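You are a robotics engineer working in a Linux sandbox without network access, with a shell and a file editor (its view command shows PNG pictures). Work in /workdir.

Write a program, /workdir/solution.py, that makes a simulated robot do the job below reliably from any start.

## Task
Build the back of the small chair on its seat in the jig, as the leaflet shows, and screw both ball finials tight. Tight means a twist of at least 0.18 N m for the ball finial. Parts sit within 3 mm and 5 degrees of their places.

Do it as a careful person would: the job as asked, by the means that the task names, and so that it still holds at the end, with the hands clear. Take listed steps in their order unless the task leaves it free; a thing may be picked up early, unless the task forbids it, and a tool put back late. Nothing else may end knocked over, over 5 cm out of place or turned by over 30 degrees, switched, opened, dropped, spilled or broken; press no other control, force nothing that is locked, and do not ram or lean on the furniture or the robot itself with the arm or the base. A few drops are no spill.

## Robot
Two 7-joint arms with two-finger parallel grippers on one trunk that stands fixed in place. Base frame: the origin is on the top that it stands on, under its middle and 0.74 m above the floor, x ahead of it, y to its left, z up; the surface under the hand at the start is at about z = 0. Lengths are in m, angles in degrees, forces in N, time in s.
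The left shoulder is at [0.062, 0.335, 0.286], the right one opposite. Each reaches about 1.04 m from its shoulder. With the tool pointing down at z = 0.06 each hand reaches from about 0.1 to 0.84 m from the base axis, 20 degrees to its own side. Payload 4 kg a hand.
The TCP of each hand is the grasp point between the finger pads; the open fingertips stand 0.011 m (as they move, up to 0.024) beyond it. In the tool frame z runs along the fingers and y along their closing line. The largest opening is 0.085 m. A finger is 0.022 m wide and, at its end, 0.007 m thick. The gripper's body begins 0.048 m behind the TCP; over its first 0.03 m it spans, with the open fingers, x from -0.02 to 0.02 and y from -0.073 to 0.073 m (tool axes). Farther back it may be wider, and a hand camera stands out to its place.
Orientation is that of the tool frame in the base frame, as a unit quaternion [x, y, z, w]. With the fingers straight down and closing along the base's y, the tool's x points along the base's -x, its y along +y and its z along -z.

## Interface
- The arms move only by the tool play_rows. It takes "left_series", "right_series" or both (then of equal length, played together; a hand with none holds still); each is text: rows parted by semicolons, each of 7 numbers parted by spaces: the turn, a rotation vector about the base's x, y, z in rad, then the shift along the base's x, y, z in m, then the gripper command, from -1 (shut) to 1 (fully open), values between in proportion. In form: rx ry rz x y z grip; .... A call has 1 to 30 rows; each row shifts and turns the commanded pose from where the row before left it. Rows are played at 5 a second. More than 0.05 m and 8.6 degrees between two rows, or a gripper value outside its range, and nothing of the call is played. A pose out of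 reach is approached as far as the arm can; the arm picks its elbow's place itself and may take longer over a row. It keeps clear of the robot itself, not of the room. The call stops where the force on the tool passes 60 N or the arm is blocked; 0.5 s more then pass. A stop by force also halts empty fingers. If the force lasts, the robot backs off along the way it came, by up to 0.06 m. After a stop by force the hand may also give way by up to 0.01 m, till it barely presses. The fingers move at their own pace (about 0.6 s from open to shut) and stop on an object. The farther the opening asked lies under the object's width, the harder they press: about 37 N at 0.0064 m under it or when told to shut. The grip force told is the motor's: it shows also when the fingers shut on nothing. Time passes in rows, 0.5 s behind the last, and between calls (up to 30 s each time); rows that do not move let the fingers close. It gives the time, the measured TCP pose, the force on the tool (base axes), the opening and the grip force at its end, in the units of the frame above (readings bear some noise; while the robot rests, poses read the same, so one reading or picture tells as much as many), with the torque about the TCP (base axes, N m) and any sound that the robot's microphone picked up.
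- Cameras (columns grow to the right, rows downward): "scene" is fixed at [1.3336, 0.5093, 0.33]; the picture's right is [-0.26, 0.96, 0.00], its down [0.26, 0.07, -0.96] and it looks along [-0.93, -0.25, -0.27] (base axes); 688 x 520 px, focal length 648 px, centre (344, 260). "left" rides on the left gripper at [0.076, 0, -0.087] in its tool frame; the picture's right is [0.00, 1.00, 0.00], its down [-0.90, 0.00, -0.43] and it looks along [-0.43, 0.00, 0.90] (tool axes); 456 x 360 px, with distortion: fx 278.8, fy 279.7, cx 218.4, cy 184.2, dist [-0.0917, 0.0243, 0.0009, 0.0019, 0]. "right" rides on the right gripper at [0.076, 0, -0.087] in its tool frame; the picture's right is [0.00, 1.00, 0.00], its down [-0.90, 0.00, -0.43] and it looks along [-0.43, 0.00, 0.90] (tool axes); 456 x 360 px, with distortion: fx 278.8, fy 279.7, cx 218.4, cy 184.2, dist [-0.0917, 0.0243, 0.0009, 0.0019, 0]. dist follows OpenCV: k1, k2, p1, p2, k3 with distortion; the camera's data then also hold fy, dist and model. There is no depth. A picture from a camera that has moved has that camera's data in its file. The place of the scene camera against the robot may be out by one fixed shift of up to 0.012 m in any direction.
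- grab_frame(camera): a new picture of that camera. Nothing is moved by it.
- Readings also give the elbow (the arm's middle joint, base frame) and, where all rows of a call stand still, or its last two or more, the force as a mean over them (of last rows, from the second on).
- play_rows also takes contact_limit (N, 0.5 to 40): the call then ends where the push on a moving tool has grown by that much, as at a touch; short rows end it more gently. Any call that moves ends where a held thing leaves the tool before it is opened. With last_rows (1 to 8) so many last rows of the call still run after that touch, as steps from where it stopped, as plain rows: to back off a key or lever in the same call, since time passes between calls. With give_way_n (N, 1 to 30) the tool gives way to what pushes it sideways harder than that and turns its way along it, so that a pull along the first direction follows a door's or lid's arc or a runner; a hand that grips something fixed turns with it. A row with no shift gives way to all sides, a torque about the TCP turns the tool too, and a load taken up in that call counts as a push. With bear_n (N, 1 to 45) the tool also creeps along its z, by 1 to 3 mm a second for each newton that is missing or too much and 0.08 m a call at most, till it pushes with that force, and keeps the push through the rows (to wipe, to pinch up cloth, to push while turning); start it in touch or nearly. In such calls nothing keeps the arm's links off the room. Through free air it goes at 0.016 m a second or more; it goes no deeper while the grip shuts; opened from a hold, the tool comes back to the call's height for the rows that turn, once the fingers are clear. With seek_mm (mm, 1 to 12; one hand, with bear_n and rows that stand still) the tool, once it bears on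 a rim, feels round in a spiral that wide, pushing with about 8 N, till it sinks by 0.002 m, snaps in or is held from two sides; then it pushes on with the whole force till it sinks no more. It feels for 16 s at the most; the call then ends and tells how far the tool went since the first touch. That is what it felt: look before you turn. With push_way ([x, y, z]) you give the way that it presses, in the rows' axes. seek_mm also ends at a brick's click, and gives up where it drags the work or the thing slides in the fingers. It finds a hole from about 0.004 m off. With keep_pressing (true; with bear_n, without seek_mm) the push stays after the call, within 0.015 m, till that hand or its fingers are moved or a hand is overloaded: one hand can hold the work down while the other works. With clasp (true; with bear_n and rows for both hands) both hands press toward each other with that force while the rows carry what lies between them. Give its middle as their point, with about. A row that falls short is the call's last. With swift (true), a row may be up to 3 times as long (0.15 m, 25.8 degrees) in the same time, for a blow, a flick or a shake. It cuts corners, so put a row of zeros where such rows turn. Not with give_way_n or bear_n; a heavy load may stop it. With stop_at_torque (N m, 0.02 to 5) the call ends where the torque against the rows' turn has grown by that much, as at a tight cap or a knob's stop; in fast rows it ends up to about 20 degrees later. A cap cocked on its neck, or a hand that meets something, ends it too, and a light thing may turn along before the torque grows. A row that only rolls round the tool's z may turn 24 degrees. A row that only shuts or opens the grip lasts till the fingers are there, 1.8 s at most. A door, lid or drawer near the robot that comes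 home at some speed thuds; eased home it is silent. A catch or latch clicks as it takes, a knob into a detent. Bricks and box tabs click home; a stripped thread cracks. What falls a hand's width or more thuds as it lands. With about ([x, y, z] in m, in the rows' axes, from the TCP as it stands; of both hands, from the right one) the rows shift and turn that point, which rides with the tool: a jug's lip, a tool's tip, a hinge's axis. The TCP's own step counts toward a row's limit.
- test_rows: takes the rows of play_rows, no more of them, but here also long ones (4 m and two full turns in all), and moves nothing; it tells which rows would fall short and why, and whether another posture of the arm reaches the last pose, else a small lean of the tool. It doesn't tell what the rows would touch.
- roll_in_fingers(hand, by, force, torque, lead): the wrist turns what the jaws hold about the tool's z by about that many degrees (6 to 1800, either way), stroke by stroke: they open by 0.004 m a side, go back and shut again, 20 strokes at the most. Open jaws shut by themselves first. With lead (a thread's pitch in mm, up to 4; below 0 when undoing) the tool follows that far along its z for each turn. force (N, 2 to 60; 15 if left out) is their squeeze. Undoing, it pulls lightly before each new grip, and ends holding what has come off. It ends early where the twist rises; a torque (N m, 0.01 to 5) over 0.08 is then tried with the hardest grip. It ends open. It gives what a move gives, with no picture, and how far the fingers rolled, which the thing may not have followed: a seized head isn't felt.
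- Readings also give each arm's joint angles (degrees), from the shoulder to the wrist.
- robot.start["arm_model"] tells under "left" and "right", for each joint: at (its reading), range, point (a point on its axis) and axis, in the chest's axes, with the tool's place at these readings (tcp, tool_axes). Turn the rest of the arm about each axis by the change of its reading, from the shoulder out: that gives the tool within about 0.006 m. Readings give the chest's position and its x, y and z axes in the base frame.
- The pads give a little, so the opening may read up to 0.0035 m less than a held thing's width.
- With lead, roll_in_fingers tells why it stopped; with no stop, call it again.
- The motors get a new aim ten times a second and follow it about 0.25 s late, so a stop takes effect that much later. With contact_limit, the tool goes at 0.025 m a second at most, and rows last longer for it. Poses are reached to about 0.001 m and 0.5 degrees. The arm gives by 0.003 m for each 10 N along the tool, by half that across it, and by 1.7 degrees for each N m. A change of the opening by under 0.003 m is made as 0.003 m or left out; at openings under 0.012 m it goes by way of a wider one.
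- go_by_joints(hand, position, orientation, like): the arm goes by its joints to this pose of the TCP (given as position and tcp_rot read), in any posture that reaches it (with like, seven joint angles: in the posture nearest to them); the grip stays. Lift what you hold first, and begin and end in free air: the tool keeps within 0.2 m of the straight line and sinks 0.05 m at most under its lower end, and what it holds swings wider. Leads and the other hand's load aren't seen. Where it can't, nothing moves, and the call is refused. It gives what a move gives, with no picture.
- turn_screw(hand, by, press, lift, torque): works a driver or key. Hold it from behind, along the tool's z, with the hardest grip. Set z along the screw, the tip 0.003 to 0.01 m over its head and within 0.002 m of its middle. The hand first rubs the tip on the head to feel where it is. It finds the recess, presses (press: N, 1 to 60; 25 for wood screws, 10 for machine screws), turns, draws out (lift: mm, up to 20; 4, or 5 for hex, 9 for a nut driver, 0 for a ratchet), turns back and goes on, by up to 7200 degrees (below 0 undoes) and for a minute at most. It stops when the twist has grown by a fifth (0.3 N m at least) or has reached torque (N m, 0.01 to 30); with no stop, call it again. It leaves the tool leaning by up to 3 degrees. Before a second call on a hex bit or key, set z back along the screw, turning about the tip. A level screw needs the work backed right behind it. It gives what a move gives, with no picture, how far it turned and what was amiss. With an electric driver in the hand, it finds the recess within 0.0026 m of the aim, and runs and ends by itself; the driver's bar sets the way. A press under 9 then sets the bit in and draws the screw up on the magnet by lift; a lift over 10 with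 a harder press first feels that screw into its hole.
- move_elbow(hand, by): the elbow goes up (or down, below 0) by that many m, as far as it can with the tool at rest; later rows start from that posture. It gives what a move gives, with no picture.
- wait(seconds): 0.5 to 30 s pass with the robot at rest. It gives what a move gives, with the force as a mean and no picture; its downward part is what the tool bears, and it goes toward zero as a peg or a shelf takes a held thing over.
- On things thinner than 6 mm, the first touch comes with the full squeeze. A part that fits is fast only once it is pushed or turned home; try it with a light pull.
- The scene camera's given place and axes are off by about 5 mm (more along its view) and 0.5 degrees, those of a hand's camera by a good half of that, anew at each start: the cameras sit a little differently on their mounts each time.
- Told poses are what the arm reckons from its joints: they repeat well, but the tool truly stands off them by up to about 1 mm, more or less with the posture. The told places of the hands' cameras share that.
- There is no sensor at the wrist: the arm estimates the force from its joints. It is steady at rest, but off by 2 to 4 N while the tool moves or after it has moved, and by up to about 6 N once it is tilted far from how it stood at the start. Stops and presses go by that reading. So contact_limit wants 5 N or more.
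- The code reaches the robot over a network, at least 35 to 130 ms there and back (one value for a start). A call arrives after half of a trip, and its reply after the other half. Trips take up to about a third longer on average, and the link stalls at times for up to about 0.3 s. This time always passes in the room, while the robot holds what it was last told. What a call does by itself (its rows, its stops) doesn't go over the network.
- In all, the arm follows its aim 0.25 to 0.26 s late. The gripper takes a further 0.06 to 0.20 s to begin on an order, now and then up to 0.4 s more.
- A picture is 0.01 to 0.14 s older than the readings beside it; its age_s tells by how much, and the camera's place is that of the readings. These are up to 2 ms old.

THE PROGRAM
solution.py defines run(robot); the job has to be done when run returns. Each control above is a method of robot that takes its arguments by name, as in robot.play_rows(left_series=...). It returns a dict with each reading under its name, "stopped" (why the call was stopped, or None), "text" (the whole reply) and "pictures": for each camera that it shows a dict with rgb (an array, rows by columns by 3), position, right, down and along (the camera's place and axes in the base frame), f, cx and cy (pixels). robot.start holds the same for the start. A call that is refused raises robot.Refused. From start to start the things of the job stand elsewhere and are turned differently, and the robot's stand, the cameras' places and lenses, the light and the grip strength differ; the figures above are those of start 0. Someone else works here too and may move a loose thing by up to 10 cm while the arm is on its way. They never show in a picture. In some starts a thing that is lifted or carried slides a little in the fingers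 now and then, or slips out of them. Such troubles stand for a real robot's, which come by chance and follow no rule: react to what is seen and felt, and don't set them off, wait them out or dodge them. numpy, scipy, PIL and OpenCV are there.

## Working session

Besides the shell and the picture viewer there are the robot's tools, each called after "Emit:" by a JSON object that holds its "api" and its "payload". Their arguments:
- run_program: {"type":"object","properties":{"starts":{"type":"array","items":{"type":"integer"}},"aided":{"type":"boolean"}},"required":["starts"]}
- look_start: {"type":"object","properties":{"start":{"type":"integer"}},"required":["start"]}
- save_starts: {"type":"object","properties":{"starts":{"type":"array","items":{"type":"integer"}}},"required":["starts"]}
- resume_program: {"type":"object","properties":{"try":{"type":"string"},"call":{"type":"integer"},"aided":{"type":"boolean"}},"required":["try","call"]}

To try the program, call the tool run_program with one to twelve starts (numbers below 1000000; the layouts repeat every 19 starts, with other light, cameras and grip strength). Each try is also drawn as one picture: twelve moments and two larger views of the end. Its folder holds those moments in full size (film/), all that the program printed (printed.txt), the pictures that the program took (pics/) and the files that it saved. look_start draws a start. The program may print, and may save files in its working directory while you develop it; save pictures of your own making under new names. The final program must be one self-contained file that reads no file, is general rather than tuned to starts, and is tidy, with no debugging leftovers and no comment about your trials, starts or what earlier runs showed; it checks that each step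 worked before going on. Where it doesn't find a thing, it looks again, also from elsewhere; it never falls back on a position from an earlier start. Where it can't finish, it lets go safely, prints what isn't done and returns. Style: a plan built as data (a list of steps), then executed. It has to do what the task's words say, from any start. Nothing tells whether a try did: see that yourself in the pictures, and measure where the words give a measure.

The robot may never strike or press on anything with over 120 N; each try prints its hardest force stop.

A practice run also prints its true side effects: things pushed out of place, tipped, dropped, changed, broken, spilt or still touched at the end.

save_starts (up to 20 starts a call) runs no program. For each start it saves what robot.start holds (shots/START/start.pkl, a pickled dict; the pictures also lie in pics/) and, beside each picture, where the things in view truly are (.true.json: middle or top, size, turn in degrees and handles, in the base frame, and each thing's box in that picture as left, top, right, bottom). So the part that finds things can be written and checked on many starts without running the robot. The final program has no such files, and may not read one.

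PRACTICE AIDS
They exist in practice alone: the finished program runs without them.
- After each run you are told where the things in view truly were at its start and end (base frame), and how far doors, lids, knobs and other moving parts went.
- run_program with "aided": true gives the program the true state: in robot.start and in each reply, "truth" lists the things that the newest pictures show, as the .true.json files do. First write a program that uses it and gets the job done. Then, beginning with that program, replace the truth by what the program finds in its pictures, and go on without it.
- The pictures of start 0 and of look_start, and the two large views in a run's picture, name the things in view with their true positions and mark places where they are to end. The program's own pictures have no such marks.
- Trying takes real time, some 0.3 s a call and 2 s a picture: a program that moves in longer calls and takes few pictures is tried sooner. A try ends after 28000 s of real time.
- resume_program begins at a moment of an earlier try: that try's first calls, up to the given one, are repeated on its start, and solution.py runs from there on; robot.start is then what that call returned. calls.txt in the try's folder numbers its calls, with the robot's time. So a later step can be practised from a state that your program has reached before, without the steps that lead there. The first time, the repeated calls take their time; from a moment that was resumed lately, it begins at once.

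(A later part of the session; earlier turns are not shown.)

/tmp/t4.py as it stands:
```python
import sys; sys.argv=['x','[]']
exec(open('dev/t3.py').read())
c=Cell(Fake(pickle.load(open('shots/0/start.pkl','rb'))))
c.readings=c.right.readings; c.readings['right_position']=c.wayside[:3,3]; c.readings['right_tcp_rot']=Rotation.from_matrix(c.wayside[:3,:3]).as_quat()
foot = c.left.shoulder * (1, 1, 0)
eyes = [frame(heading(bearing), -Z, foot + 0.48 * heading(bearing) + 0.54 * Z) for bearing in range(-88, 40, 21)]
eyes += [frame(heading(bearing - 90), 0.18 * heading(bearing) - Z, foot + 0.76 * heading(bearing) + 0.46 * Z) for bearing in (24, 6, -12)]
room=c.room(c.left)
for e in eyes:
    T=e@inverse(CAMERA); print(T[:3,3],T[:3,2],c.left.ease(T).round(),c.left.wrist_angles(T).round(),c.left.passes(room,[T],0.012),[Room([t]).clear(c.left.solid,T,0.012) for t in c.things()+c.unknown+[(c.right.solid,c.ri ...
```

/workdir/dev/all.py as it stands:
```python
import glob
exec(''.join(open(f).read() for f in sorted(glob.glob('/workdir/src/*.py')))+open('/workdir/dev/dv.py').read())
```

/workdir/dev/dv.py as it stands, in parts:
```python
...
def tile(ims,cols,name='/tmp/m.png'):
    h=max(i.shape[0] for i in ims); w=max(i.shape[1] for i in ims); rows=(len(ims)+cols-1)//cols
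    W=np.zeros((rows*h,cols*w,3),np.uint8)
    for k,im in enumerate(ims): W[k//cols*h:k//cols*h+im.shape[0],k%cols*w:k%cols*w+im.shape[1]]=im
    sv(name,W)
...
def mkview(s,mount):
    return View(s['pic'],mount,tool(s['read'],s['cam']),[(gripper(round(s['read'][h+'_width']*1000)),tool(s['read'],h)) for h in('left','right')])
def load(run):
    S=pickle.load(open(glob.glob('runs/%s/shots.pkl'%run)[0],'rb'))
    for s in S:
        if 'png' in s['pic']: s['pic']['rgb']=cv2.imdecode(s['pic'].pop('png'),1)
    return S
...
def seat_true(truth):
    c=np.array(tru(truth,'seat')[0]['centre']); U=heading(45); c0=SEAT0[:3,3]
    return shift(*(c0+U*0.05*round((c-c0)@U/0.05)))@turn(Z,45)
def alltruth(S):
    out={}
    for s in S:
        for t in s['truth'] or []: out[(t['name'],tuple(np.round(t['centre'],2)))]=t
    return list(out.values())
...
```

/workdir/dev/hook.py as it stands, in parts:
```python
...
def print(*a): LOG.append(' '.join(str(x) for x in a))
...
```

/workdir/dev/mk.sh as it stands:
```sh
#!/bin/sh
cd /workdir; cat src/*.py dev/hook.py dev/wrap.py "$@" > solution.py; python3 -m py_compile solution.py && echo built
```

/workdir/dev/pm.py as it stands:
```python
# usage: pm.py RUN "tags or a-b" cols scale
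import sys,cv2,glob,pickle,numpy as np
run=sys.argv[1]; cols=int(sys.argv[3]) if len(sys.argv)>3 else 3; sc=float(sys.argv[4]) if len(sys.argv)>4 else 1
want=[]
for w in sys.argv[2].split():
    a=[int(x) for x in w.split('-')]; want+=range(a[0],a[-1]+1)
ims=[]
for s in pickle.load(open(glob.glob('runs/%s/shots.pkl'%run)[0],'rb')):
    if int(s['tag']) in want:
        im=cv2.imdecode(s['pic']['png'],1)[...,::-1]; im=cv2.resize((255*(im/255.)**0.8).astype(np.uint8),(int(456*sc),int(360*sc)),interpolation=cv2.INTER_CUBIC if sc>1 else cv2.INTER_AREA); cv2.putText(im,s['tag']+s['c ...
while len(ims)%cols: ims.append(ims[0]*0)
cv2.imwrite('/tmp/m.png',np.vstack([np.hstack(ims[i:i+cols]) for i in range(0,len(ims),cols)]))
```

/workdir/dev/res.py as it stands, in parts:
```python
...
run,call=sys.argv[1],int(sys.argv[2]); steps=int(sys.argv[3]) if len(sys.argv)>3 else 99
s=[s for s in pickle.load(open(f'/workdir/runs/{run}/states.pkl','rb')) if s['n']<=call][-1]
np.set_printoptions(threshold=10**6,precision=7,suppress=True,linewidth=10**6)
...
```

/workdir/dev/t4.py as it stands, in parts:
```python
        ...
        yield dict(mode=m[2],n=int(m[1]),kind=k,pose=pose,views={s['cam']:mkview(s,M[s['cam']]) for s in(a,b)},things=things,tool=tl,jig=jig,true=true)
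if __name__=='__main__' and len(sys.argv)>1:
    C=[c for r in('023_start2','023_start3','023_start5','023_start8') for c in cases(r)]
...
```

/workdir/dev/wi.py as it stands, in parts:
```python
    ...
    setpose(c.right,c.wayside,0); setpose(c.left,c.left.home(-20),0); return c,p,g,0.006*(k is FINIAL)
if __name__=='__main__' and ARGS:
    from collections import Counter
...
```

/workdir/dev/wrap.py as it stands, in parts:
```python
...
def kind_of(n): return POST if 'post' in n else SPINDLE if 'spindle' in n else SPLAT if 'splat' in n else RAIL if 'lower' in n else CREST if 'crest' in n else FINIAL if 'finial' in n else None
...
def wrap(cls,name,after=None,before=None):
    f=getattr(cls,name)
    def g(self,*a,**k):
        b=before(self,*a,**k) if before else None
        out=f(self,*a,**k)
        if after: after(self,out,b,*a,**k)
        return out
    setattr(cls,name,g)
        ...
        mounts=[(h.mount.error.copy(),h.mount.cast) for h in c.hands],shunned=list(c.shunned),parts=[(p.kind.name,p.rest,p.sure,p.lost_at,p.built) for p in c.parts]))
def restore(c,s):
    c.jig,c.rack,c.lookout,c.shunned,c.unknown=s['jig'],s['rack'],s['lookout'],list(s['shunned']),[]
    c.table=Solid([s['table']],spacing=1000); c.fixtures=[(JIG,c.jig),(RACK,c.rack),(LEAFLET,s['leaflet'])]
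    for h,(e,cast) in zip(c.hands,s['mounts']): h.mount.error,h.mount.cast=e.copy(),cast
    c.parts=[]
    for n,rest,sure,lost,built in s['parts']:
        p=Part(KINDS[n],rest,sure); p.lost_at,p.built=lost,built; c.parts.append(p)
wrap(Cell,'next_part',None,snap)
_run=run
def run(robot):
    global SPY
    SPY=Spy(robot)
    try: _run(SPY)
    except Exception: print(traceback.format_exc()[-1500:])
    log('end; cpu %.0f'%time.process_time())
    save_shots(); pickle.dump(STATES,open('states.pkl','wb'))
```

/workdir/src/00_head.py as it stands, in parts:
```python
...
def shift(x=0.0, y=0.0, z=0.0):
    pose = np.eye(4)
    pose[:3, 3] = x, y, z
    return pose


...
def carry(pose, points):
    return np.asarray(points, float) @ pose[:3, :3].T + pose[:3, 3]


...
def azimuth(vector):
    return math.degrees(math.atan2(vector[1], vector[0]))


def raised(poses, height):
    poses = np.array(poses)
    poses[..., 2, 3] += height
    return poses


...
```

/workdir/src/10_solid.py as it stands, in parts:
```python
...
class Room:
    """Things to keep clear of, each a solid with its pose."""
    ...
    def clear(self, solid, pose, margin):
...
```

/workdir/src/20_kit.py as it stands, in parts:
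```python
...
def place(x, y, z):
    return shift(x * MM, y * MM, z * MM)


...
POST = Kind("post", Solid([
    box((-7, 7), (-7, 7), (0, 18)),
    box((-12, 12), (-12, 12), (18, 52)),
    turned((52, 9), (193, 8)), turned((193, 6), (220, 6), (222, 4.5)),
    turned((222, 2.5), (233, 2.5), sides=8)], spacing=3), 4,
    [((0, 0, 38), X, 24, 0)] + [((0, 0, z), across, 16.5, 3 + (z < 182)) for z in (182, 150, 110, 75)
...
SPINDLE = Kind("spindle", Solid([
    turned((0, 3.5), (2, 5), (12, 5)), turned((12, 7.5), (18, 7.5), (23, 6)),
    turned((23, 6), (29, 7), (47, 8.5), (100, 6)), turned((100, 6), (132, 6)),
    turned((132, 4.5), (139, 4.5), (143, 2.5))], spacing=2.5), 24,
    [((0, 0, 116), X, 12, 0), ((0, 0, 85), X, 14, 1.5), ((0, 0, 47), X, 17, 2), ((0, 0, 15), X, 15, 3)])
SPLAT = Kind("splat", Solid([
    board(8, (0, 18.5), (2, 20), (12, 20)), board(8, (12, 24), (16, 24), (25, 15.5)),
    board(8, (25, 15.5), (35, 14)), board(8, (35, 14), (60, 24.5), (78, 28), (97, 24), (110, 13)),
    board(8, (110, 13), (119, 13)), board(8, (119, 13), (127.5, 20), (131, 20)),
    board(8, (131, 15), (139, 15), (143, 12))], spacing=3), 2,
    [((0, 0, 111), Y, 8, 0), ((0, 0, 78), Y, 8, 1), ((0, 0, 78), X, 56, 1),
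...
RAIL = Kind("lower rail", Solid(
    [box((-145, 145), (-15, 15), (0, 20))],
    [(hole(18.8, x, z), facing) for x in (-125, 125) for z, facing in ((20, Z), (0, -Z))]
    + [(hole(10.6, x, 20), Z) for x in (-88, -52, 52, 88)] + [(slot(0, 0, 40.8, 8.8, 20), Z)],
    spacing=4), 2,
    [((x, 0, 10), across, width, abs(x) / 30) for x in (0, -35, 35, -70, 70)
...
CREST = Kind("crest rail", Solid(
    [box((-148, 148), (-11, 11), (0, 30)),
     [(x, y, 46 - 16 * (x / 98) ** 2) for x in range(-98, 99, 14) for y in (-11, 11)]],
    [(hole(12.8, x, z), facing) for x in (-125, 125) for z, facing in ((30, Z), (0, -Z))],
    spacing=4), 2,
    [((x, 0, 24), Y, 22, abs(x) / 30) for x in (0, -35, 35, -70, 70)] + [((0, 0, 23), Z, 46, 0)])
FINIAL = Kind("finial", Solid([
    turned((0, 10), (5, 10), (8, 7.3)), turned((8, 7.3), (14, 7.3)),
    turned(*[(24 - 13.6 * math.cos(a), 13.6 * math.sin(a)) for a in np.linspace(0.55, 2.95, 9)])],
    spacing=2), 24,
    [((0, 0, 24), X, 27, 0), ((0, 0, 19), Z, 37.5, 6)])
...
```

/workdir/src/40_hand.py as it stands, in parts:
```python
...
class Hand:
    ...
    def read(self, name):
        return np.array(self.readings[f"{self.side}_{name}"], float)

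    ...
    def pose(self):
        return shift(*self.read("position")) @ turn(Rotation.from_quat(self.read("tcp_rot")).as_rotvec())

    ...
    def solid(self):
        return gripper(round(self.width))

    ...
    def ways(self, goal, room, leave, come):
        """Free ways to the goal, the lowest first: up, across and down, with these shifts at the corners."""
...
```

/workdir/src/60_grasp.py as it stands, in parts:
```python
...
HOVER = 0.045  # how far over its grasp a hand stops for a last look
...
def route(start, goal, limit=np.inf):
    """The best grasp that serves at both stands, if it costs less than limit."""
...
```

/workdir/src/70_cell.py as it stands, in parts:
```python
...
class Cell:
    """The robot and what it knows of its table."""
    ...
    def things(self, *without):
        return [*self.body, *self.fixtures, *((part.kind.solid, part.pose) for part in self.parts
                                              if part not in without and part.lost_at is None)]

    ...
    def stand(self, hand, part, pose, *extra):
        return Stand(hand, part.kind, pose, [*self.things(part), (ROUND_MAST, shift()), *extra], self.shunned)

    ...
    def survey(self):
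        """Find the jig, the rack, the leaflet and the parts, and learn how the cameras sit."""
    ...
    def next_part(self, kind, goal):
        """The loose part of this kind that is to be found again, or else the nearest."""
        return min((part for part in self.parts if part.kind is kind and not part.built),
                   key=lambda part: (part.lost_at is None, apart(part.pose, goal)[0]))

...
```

Emit:
{"api": "run_program", "payload": {"starts": [16,5], "aided": true}}

```text
start 16: the program ran to its end; ended at 332 s after 218 calls; force stops 0; side effects: none; picture: runs/030_start16/film.png
truly, at the start (base frame, m): chair post middle [0.085, -0.085, 0.123], turned 45.0 degrees; chair post middle [0.134, -0.035, 0.123], turned 45.0 degrees; lower back rail middle [0.581, 0.248, 0.01], turned 135.0 degrees; turned spindle middle [0.109, -0.153, 0.084], turned 45.0 degrees; turned spindle middle [0.14, -0.122, 0.084], turned 45.0 degrees; turned spindle middle [0.171, -0.091, 0.084], turned 45.0 degrees; turned spindle middle [0.202, -0.059, 0.084], turned 45.0 degrees; vase splat middle [0.205, -0.156, 0.084], turned 45.0 degrees; arched crest rail middle [0.578, 0.348, 0.023], turned 145.0 degrees; ball finial middle [0.665, 0.467, 0.013], turned -138.0 degrees; ball finial middle [0.693, 0.338, 0.013], turned 109.0 degrees; leaflet middle [0.371, 0.523, 0.133], turned 47.0 degrees; small chair seat middle [0.396, 0.099, 0.025], turned 45.0 degrees
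truly, at the end (base frame, m): chair post middle [0.085, -0.085, 0.123], turned 45.0 degrees; chair post middle [0.135, -0.035, 0.123], turned 45.0 degrees; lower back rail middle [0.581, 0.248, 0.01], turned 135.0 degrees; turned spindle middle [0.109, -0.153, 0.084], turned 45.0 degrees; turned spindle middle [0.14, -0.122, 0.084], turned 45.0 degrees; turned spindle middle [0.171, -0.091, 0.084], turned 45.0 degrees; turned spindle middle [0.202, -0.059, 0.084], turned 45.0 degrees; vase splat middle [0.205, -0.156, 0.084], turned 45.0 degrees; arched crest rail middle [0.578, 0.348, 0.023], turned 145.0 degrees; ball finial middle [0.665, 0.467, 0.013], turned -138.0 degrees; ball finial middle [0.693, 0.338, 0.013], turned 109.0 degrees; small chair seat middle [0.396, 0.098, 0.025], turned 45.0 degrees

start 5: the program ran to its end; ended at 317 s after 217 calls; force stops 0; side effects: none; picture: runs/030_start5/film.png
truly, at the start (base frame, m): chair post middle [0.049, -0.12, 0.123], turned 45.0 degrees; chair post middle [0.099, -0.071, 0.123], turned 45.0 degrees; lower back rail middle [0.514, 0.211, 0.01], turned 136.0 degrees; turned spindle middle [0.074, -0.188, 0.084], turned 45.0 degrees; turned spindle middle [0.105, -0.157, 0.084], turned 45.0 degrees; turned spindle middle [0.136, -0.126, 0.084], turned 45.0 degrees; turned spindle middle [0.167, -0.095, 0.084], turned 45.0 degrees; vase splat middle [0.17, -0.191, 0.084], turned 45.0 degrees; arched crest rail middle [0.566, 0.251, 0.023], turned 139.0 degrees; ball finial middle [0.63, 0.368, 0.013], turned -116.0 degrees; ball finial middle [0.606, 0.303, 0.013], turned 65.0 degrees; small chair seat middle [0.361, 0.064, 0.025], turned 45.0 degrees; leaflet middle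 [0.38, 0.546, 0.133], turned 57.0 degrees
truly, at the end (base frame, m): chair post middle [0.049, -0.12, 0.123], turned 45.0 degrees; chair post middle [0.099, -0.071, 0.123], turned 45.0 degrees; lower back rail middle [0.514, 0.211, 0.01], turned 136.0 degrees; turned spindle middle [0.074, -0.188, 0.084], turned 45.0 degrees; turned spindle middle [0.105, -0.157, 0.084], turned 45.0 degrees; turned spindle middle [0.136, -0.126, 0.084], turned 45.0 degrees; turned spindle middle [0.167, -0.095, 0.084], turned 45.0 degrees; vase splat middle [0.17, -0.191, 0.084], turned 45.0 degrees; arched crest rail middle [0.566, 0.251, 0.023], turned 139.0 degrees; ball finial middle [0.63, 0.368, 0.013], turned -116.0 degrees; ball finial middle [0.606, 0.303, 0.013], turned 65.0 degrees; small chair seat middle [0.36, 0.064, 0.025], turned 45.0 degrees
```

```bash
cd /workdir; for s in 16 5; do sed -n '9,60p' runs/030_start$s/log.txt | cut -c1-330; done
```

```text
done: find the jig and the parts
   [69 133s] picked post tilt 45 cost 5.0 open 33 width 23.9
   [75 152s] watch q0.58 n253 seen [ 1.1  1.1 -0.6] 0.4  err[ 0.2 -1.2 -0.5] tilt0/0
   [78 156s] peck -4 0 0 at [-4.1 -0.1] [-4.3 -0.1] h 21.5 [ 1. -1. -2.]
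   [83 160s] peck -3 0 0 at [-3.3 -0.4] [-2.5  0.7] h 21.4 [-0. -2. -3.]
   [88 165s] peck -2 0 0 at [-1.8 -0.1] [0.  0.7] h 11.2 [ 2.  1. -0.]
   [91 169s] peck -1 0 0 at [-1.4 -0. ] [-0.4  0.9] h 10.5 [-0.  2. -0.]
   [96 174s] peck 0 0 0 at [0.  0.1] [-0.5  0.7] h 10.5 [-1.  1. -1.]
   [99 178s] peck 1 0 0 at [ 0.6 -0.4] [0.8 0.4] h 19.3 [-1. -1. -3.]
   [103 181s] peck 2 0 0 at [2.2 0.4] [1.1 0.2] h 19.9 [-0. -1. -2.]
   [107 185s] peck 3 0 0 at [2.7 0.2] [2.3 0.1] h 21.2 [ 0. -2. -2.]
   [110 188s] peck 4 0 0 at [4.1 0.2] [ 3.7 -0.1] h 21.3 [-0. -2. -2.]
   [116 193s] peck 0 -4 0 at [ 0.1 -4.4] [-0.  -4.2] h 21.4 [ 0. -1. -1.]
   [119 195s] peck 0 -3 0 at [-0.4 -2.6] [-0.4 -3. ] h 21.3 [ 1. -2. -1.]
   [123 199s] peck 0 -2 0 at [ 0.1 -2.1] [-0.  -2.1] h 21.2 [ 0. -2. -2.]
   [127 203s] peck 0 -1 0 at [-0.3 -0.7] [-0.   0.4] h 9.8 [-2.  1. -1.]
   [131 208s] peck 0 1 0 at [-0.   1.4] [0.1 0.7] h 9.6 [ 1. -3. -1.]
   [138 214s] peck 0 2 0 at [0.  2.6] [-0.1  2.4] h 21.1 [ 0. -0. -1.]
   [143 218s] peck 0 3 0 at [0.2 3.3] [-0.3  3.3] h 21.1 [-1. -0. -1.]
   [146 221s] peck 0 4 0 at [0.5 4.1] [-0.  4.] h 21.1 [-0. -0. -0.]
   [152 226s] peck 0 0 -8 at [-0.3 -0.4] [-0.4  0.5] h 20.1 [ 1. -2. -0.]
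   [155 229s] peck 0 0 -5 at [ 0.1 -0.1] [-0.   0.8] h 19.8 [-0. -2. -2.]
   [160 234s] peck 0 0 -3 at [-0.3 -0. ] [-0.4  0.4] h 19.4 [-1. -0. -1.]
   [166 239s] peck 0 0 3 at [-0.1  0.3] [-0.5  0.5] h 19.4 [-0. -1. -1.]
   [170 243s] peck 0 0 5 at [-0.1  0.2] [-0.3  0.7] h 19.8 [-1. -1. -1.]
   [176 248s] peck 0 0 8 at [ 0.  -0.1] [0.2 0.6] h 19.9 [-1. -1. -1.]
   [179 251s] peck 2 2 0 at [1.5 1.8] [2.1 2.5] h 21.2 [ 1. -2. -1.]
   [180] STOP stopped in row 2 (left hand): it sank and bears again, or is held from two sides; the commanded pose is now the measured one
   [180 257s] seek 0.6 0.4 h 3.2 stopped in row 2 (left hand): it sank and bears again, or is held from two sides; the commanded pose is now the measured one stopped in row 2 (left hand): it sank and bears again, or is held from two sides; the commanded pose is now the measured one
   [183 259s] watch q0.58 n252 seen [ 1.5  1.5 -5.6] 0.5 MOVED err[-0.7 -0.8 -2.6] tilt0/1
   [187 264s] peck -3 1 0 at [-2.4  1. ] [-2.7  0.4] h 15.2 [ 0. -1. -1.]
   [188] STOP stopped in row 2 (left hand): it sank and bears again, or is held from two sides; the commanded pose is now the measured one
   [188 269s] seek 1.0 0.5 h -2.6 stopped in row 2 (left hand): it sank and bears again, or is held from two sides; the commanded pose is now the measured one stopped in row 2 (left hand): it sank and bears again, or is held from two sides; the commanded pose is now the measured one
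   [191 271s] watch q0.57 n250 seen [-2.4 -2.4  3.9] 1.0 MOVED err[-1.2 -1.8  1.4] tilt1/2
   [196 276s] peck 1 -3 0 at [ 1.  -3.4] [ 1. -3.] h 19.1 [-0. -2. -1.]
   [197] STOP stopped in row 2 (left hand): it sank and bears again, or is held from two sides; the commanded pose is now the measured one
   [197 283s] seek 1.3 0.7 h 1.3 stopped in row 2 (left hand): it sank and bears again, or is held from two sides; the commanded pose is now the measured one stopped in row 2 (left hand): it sank and bears again, or is held from two sides; the commanded pose is now the measured one
   [200 285s] watch q0.60 n253 seen [ 0.4  0.3 -1.8] 0.7  err[-1.9 -2.2  1.5] tilt0/1
done: x
   [208 314s] lower (0, 5.5) h 19.2 of 18 w 23.9
   [213 323s] lower (0, 0) h 0.2 of 18 w 23.9
   [218 332s] end; cpu 26
   [60 105s] right [ 3.3 -2.5  3.8] [-0.09  0.21  0.14] cast 0.00
done: find the jig and the parts
   [69 120s] picked post tilt 45 cost 5.0 open 33 width 24.4
   [74 130s] watch q0.63 n274 seen [1.5 1.5 2.4] 0.1  err[-0.4  2.1 -0.8] tilt1/0
   [80 137s] peck -4 0 0 at [-4.2  0. ] [-4.  -0.1] h 17.6 [ 1.  1. -0.]
   [86 142s] peck -3 0 0 at [-3.6 -0.1] [-3.6 -0.3] h 17.5 [ 1.  0. -1.]
   [90 147s] peck -2 0 0 at [-2.2  0.3] [-0.4  0.3] h 10.0 [ 0. -2.  1.]
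   [93 151s] peck -1 0 0 at [-0.9  0.2] [-0.5  0.1] h 11.2 [ 1. -1.  0.]
   [100 158s] peck 0 0 0 at [-0.9  0.1] [-0.5  0.2] h 9.5 [ 2. -1. -1.]
   [105 164s] peck 1 0 0 at [1.5 0.2] [0.8 0.2] h 16.0 [ 2.  2. -0.]
   [108 167s] peck 2 0 0 at [2.2 0.1] [0.1 0. ] h 14.9 [ 4.  0. -1.]
   [113 172s] peck 3 0 0 at [3.1 0.6] [2.2 0.8] h 17.3 [1. 0. 0.]
   [119 178s] peck 4 0 0 at [3.9 0.4] [3.2 0.6] h 17.5 [ 0. -0. -0.]
   [124 183s] peck 0 -4 0 at [ 0.2 -3.5] [-0.  -3.2] h 17.5 [ 2.  0. -0.]
   [130 188s] peck 0 -3 0 at [ 0.2 -2.7] [ 0.6 -2.8] h 17.6 [ 3.  0. -1.]
   [135 193s] peck 0 -2 0 at [ 0.2 -1.8] [ 0.  -1.7] h 17.4 [ 1.  1. -1.]
   [138 197s] peck 0 -1 0 at [ 0.4 -0.6] [-0.  -0.1] h 11.0 [ 2. -1.  0.]
   [141 201s] peck 0 1 0 at [0. 1.] [ 0.1 -0.1] h 15.3 [ 2.  1. -2.]
   [145 205s] peck 0 2 0 at [0.2 1.8] [-0.2  2. ] h 17.3 [ 2. -1.  0.]
   [148 209s] peck 0 3 0 at [0.6 2.8] [-0.5  3.2] h 17.4 [ 1. -0.  0.]
   [153 214s] peck 0 4 0 at [-0.2  4.2] [0.3 4.1] h 17.2 [0. 1. 0.]
   [158 219s] peck 0 0 -8 at [-0.2  0.3] [-0.2  0.1] h 16.2 [3. 0. 0.]
   [162 224s] peck 0 0 -5 at [0.2 0.4] [0.1 0.1] h 15.8 [2. 1. 0.]
   [166 228s] peck 0 0 -3 at [-0.1 -0.5] [-0.2 -0. ] h 15.6 [ 1. -0. -0.]
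   [169 232s] peck 0 0 3 at [-0.1 -0.3] [-0.4  0. ] h 15.5 [ 1.  1. -0.]
   [173 236s] peck 0 0 5 at [0.1 0.3] [ 0.3 -0.2] h 15.8 [ 0.  0. -1.]
   [179 242s] peck 0 0 8 at [-0.3 -0. ] [ 0.1 -0.1] h 16.0 [ 1. -0.  1.]
   [182 246s] peck 2 2 0 at [1.9 2.6] [1.8 2. ] h 17.5 [ 2. -0.  0.]
   [183] STOP stopped in row 2 (left hand): it sank and bears again, or is held from two sides; the commanded pose is now the measured one
   [183 251s] seek 0.5 -0.2 h -1.1 stopped in row 2 (left hand): it sank and bears again, or is held from two sides; the commanded pose is now the measured one stopped in row 2 (left hand): it sank and bears again, or is held from two sides; the commanded pose is now the measured one
   [186 253s] watch q0.63 n276 seen [ 2.4  2.5 -0.6] 1.3  err[ 0.4  1.2 -1. ] tilt0/1
   [189 257s] peck -3 1 0 at [-2.8  1. ] [-2.7  1.1] h 16.7 [ 0. -0.  1.]
   [190] STOP stopped in row 2 (left hand): it sank and bears again, or is held from two sides; the commanded pose is now the measured one
   [190 263s] seek 1.0 -0.3 h -1.3 stopped in row 2 (left hand): it sank and bears again, or is held from two sides; the commanded pose is now the measured one stopped in row 2 (left hand): it sank and bears again, or is held from two sides; the commanded pose is now the measured one
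   [193 265s] watch q0.61 n276 seen [2.7 2.7 3.2] 1.9 MOVED err[1.2 2.5 1.3] tilt0/1
   [197 270s] peck 1 -3 0 at [ 0.6 -3.1] [ 0.8 -3.6] h 19.8 [1. 0. 1.]
   [198] STOP stopped in row 2 (left hand): it sank and bears again, or is held from two sides; the commanded pose is now the measured one
   [198 277s] seek 0.6 -0.1 h 1.4 stopped in row 2 (left hand): it sank and bears again, or is held from two sides; the commanded pose is now the measured one stopped in row 2 (left hand): it sank and bears again, or is held from two sides; the commanded pose is now the measured one
   [201 279s] watch q0.63 n274 seen [2.1 2.1 0.4] 0.9  err[0.9 2.1 0.9] tilt0/1
done: x
   [208 298s] lower (0, 5.5) h 19.5 of 18 w 24.0
   [212 307s] lower (0, 0) h 0.3 of 18 w 24.0
   [217 317s] end; cpu 25
```

```bash
cd /workdir; cat > dev/st.py <<'E'
# offline: rebuild a Cell from a run's saved state.  c,S=revive(run,call)
exec(open('dev/t4.py').read().split("if __name__")[0])
KINDS={k.name:k for k in (POST,SPINDLE,SPLAT,RAIL,CREST,FINIAL)}
_w=open('dev/wrap.py').read(); exec(_w[_w.index('def restore'):_w.index("wrap(Cell,'next_part'")])
class Fake:
    class Refused(Exception): pass
    def __init__(s,st): s.start=st
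def revive(run,call=10**9):
    S=load(run); n=int(run.split('start')[1])%19
    st=pickle.load(open(f'shots/{n}/start.pkl','rb'))
    s=[s for s in pickle.load(open(f'runs/{run}/states.pkl','rb')) if s['n']<=call][-1]
    c=Cell(Fake(st)); restore(c,s)
    c.left.readings.update([x for x in S if int(x['tag'])<=call][-1]['read'])
    for h in c.hands: h.aim=h.pose
    return c,S
E
cat > /tmp/a.py <<'E'
exec(open('dev/st.py').read())
c,S=revive('029_start15',62)
h=c.left; print(h.pose, h.read('joint angles'), c.right.pose[:3,3])
room=c.room(h)
for s,p in c.things()+[(c.right.solid,c.right.pose)]:
    if not Room([(s,p)]).clear(h.solid,h.pose,0.012): print('hit',s.high-s.low,p[:3,3])
print([ (s.high-s.low,p[:3,3],azimuth(p[:3,0])) for s,p in c.fixtures])
goal=c.jig@place(125,95,19); part=c.next_part(POST,goal)
start=c.stand(h,part,part.pose,(c.right.solid,c.right.pose)); end=c.stand(h,part,goal,(c.right.solid,c.lookout)); w=route(start,end)
g=raised(w.take.pose@w.take.grasp.pose,HOVER); h.readings['left_width']=w.take.opening/1000
print(g, len(list(itertools.islice(h.ways(g,room,shift(),shift()),3))))
E
python3 /tmp/a.py; cat runs/029_start15/calls.txt | sed -n '55,75p' | cut -c1-200
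```

```text
[[ 0.97  0.23 -0.    0.43]
 [ 0.23 -0.97 -0.    0.41]
 [-0.    0.   -1.    0.44]
 [ 0.    0.    0.    1.  ]] [ 24.8  12.2  50.2  72.   -9.5 100.3   9.9] [ 0.47 -0.04  0.31]
[(array([0.35, 0.29, 0.04]), array([0.43, 0.13, 0.  ]), 45.00515787732485), (array([0.18, 0.19, 0.02]), array([ 0.19, -0.07,  0.  ]), 45.01536918371661), (array([0.42, 0.19, 0.27]), array([0.38, 0.17, 0.  ]), 48.11019882861809)]
55 117.9 s play_rows
56 119.3 s play_rows
57 119.4 s grab_frame
58 119.5 s test_rows
59 126.2 s play_rows
60 128.6 s play_rows
61 128.7 s grab_frame
62 131.3 s test_rows
63 135.7 s play_rows
64 140.1 s play_rows
65 143.1 s go_by_joints
66 144.2 s go_by_joints
67 145.6 s play_rows
68 147.0 s play_rows
69 153.4 s play_rows
70 153.7 s test_rows
71 155.3 s play_rows
72 156.1 s go_by_joints
73 157.6 s play_rows
74 159.0 s play_rows
75 165.4 s play_rowsTraceback (most recent call last):
  File "/tmp/a.py", line 10, in <module>
    g=raised(w.take.pose@w.take.grasp.pose,HOVER); h.readings['left_width']=w.take.opening/1000
             ^^^^^^^^^^^
AttributeError: 'NoneType' object has no attribute 'pose'
```

```bash
cd /workdir; python3 dev/pm.py 029_start15 "1-48" 5 0.6; cp /tmp/m.png /tmp/m1.png; python3 dev/pm.py 029_start14 "1-48" 5 0.6
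```

```text
(no output)
```

View /tmp/m1.png

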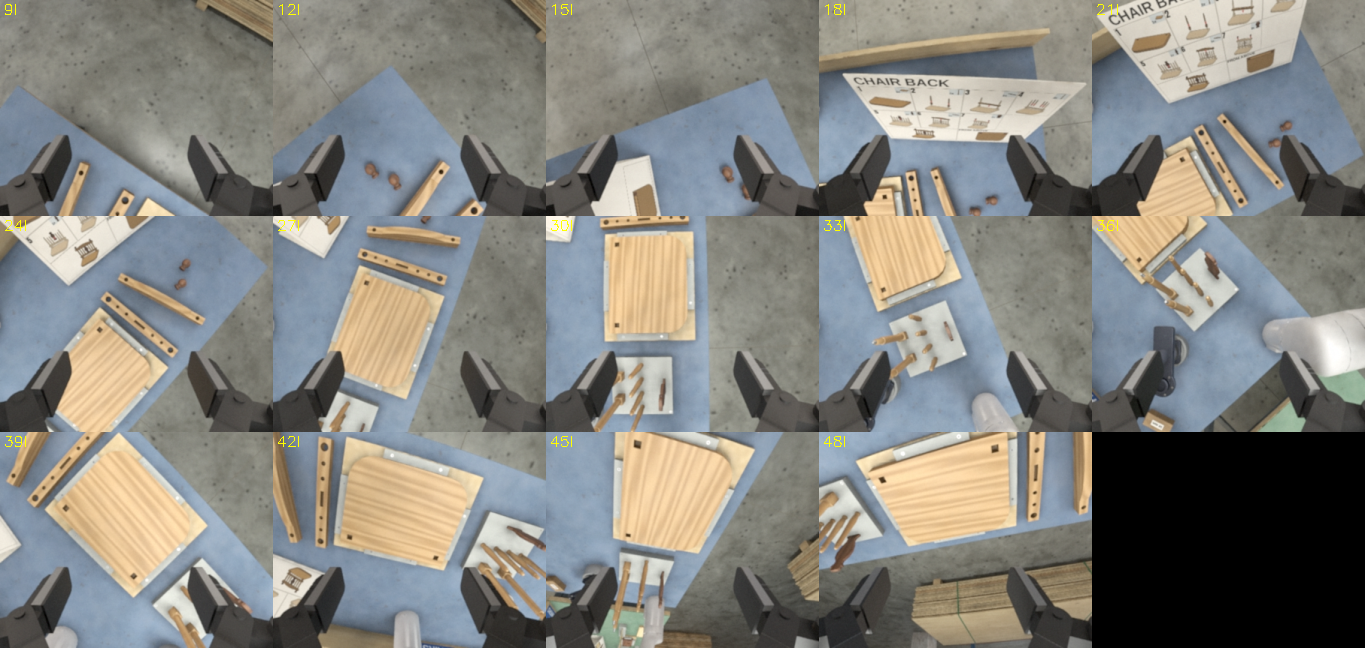

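View /tmp/m.png

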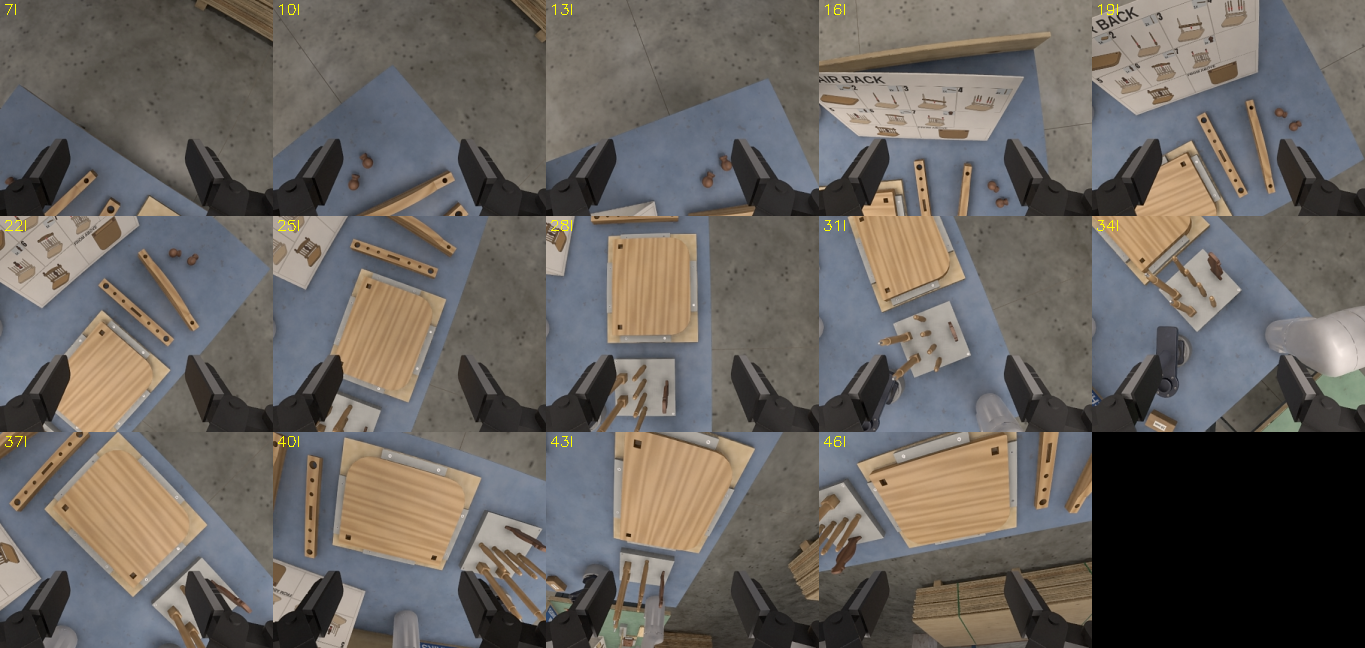

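```bash
cd /workdir; ls runs/*/shots.pkl | tr '\n' ' ' | sed 's/runs\///g; s/\/shots.pkl//g'; cat > dev/sv.py <<'E'
# offline replay of the survey: python3 dev/sv.py RUN...
exec(open('dev/st.py').read())
def replay(run):
    S=[s for s in load(run) if s['cam']=='left'][:14]; n=int(run.split('start')[1])%19
    c=Cell(Fake(pickle.load(open(f'shots/{n}/start.pkl','rb'))))
    c.views=[mkview(s,c.left.mount) for s in S]; c.truth=alltruth(S)
    c.scan=lambda: c.views[:10]; c.look_round=lambda *a: c.views[10:]; c.post_lookout=lambda: None
    return c
def report(run):
    c=replay(run); t0=time.time()
    try: c.survey()
    except Setback as e: print(run,'FAIL',e); return c
    true=seat_true(c.truth); lf=tru(c.truth,'leaflet')[0]; L=c.fixtures[2][1] if len(c.fixtures)>2 else shift()
    out=['%s cast %.2f jig %s %.1f leaf %.0f/%.0f'%(run,c.left.mount.cast,((c.jig-true)[:2,3]*1000).round(1),azimuth(c.jig[:3,0])-45,np.linalg.norm(L[:2,3]-lf['centre'][:2])*1000,(azimuth(L[:3,0])-lf['yaw']+180)%360-180)]
    for p in c.parts[7:]:
        d=min(np.linalg.norm(carry(p.pose,p.kind.solid.middle)-t['centre']) for t in c.truth if kind_of(t['name']) is p.kind)
        out.append('LOST' if p.lost_at is not None else '%.0f%s'%(d*1000,'' if p.kind is FINIAL or p.pose[2,2]>0.95 else '!'))
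    print(*out,'%.0fs'%(time.time()-t0)); return c
if __name__=='__main__':
    for r in sys.argv[1:]: report(r)
E
cat > /tmp/a.py <<'E'
exec(open('dev/sv.py').read().split("if __name__")[0])
ims=[]
for r in ('029_start14','029_start15'):
    c=report(r)
    for k in (4,5,6):
        v=c.views[k]; im=v.rgb.copy(); im[v.wood]=(255,0,0); im[v.blue]=(0,0,255); ims.append(im)
    print(np.percentile(np.array([v.warmth for v in c.views[:10]]),[5,10,30,50,70,90,95]))
tile(ims,3)
E
python3 /tmp/a.py
```

```text
003_start0 004_start0 005_start0 007_start0 008_start0 010_start0 013_start5 016_start0 017_start0 018_start0 019_start12 019_start17 019_start18 019_start4 019_start6 019_start9 020_start0 021_start0 022_start0 023_start2 023_start3 023_start5 023_start8 024_start2 025_start5 025_start8 027_start2 027_start3 027_start5 027_start8 028_start0 028_start2 028_start5 028_start8 029_start14 029_start15 029_start16 029_start3 029_start5 029_start8 030_start16 030_start5 029_start14 cast 0.07 jig [ 0.  -0.4] 0.1 leaf 219/-81 LOST LOST 2 1 39s
[-0.12 -0.12 -0.08  0.07  0.08  0.2   0.28]
029_start15 cast 0.04 jig [-0.6 -0.7] 0.0 leaf 483/12 2! 2 2 1 46s
[-0.15 -0.14 -0.1   0.04  0.05  0.17  0.25]
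```

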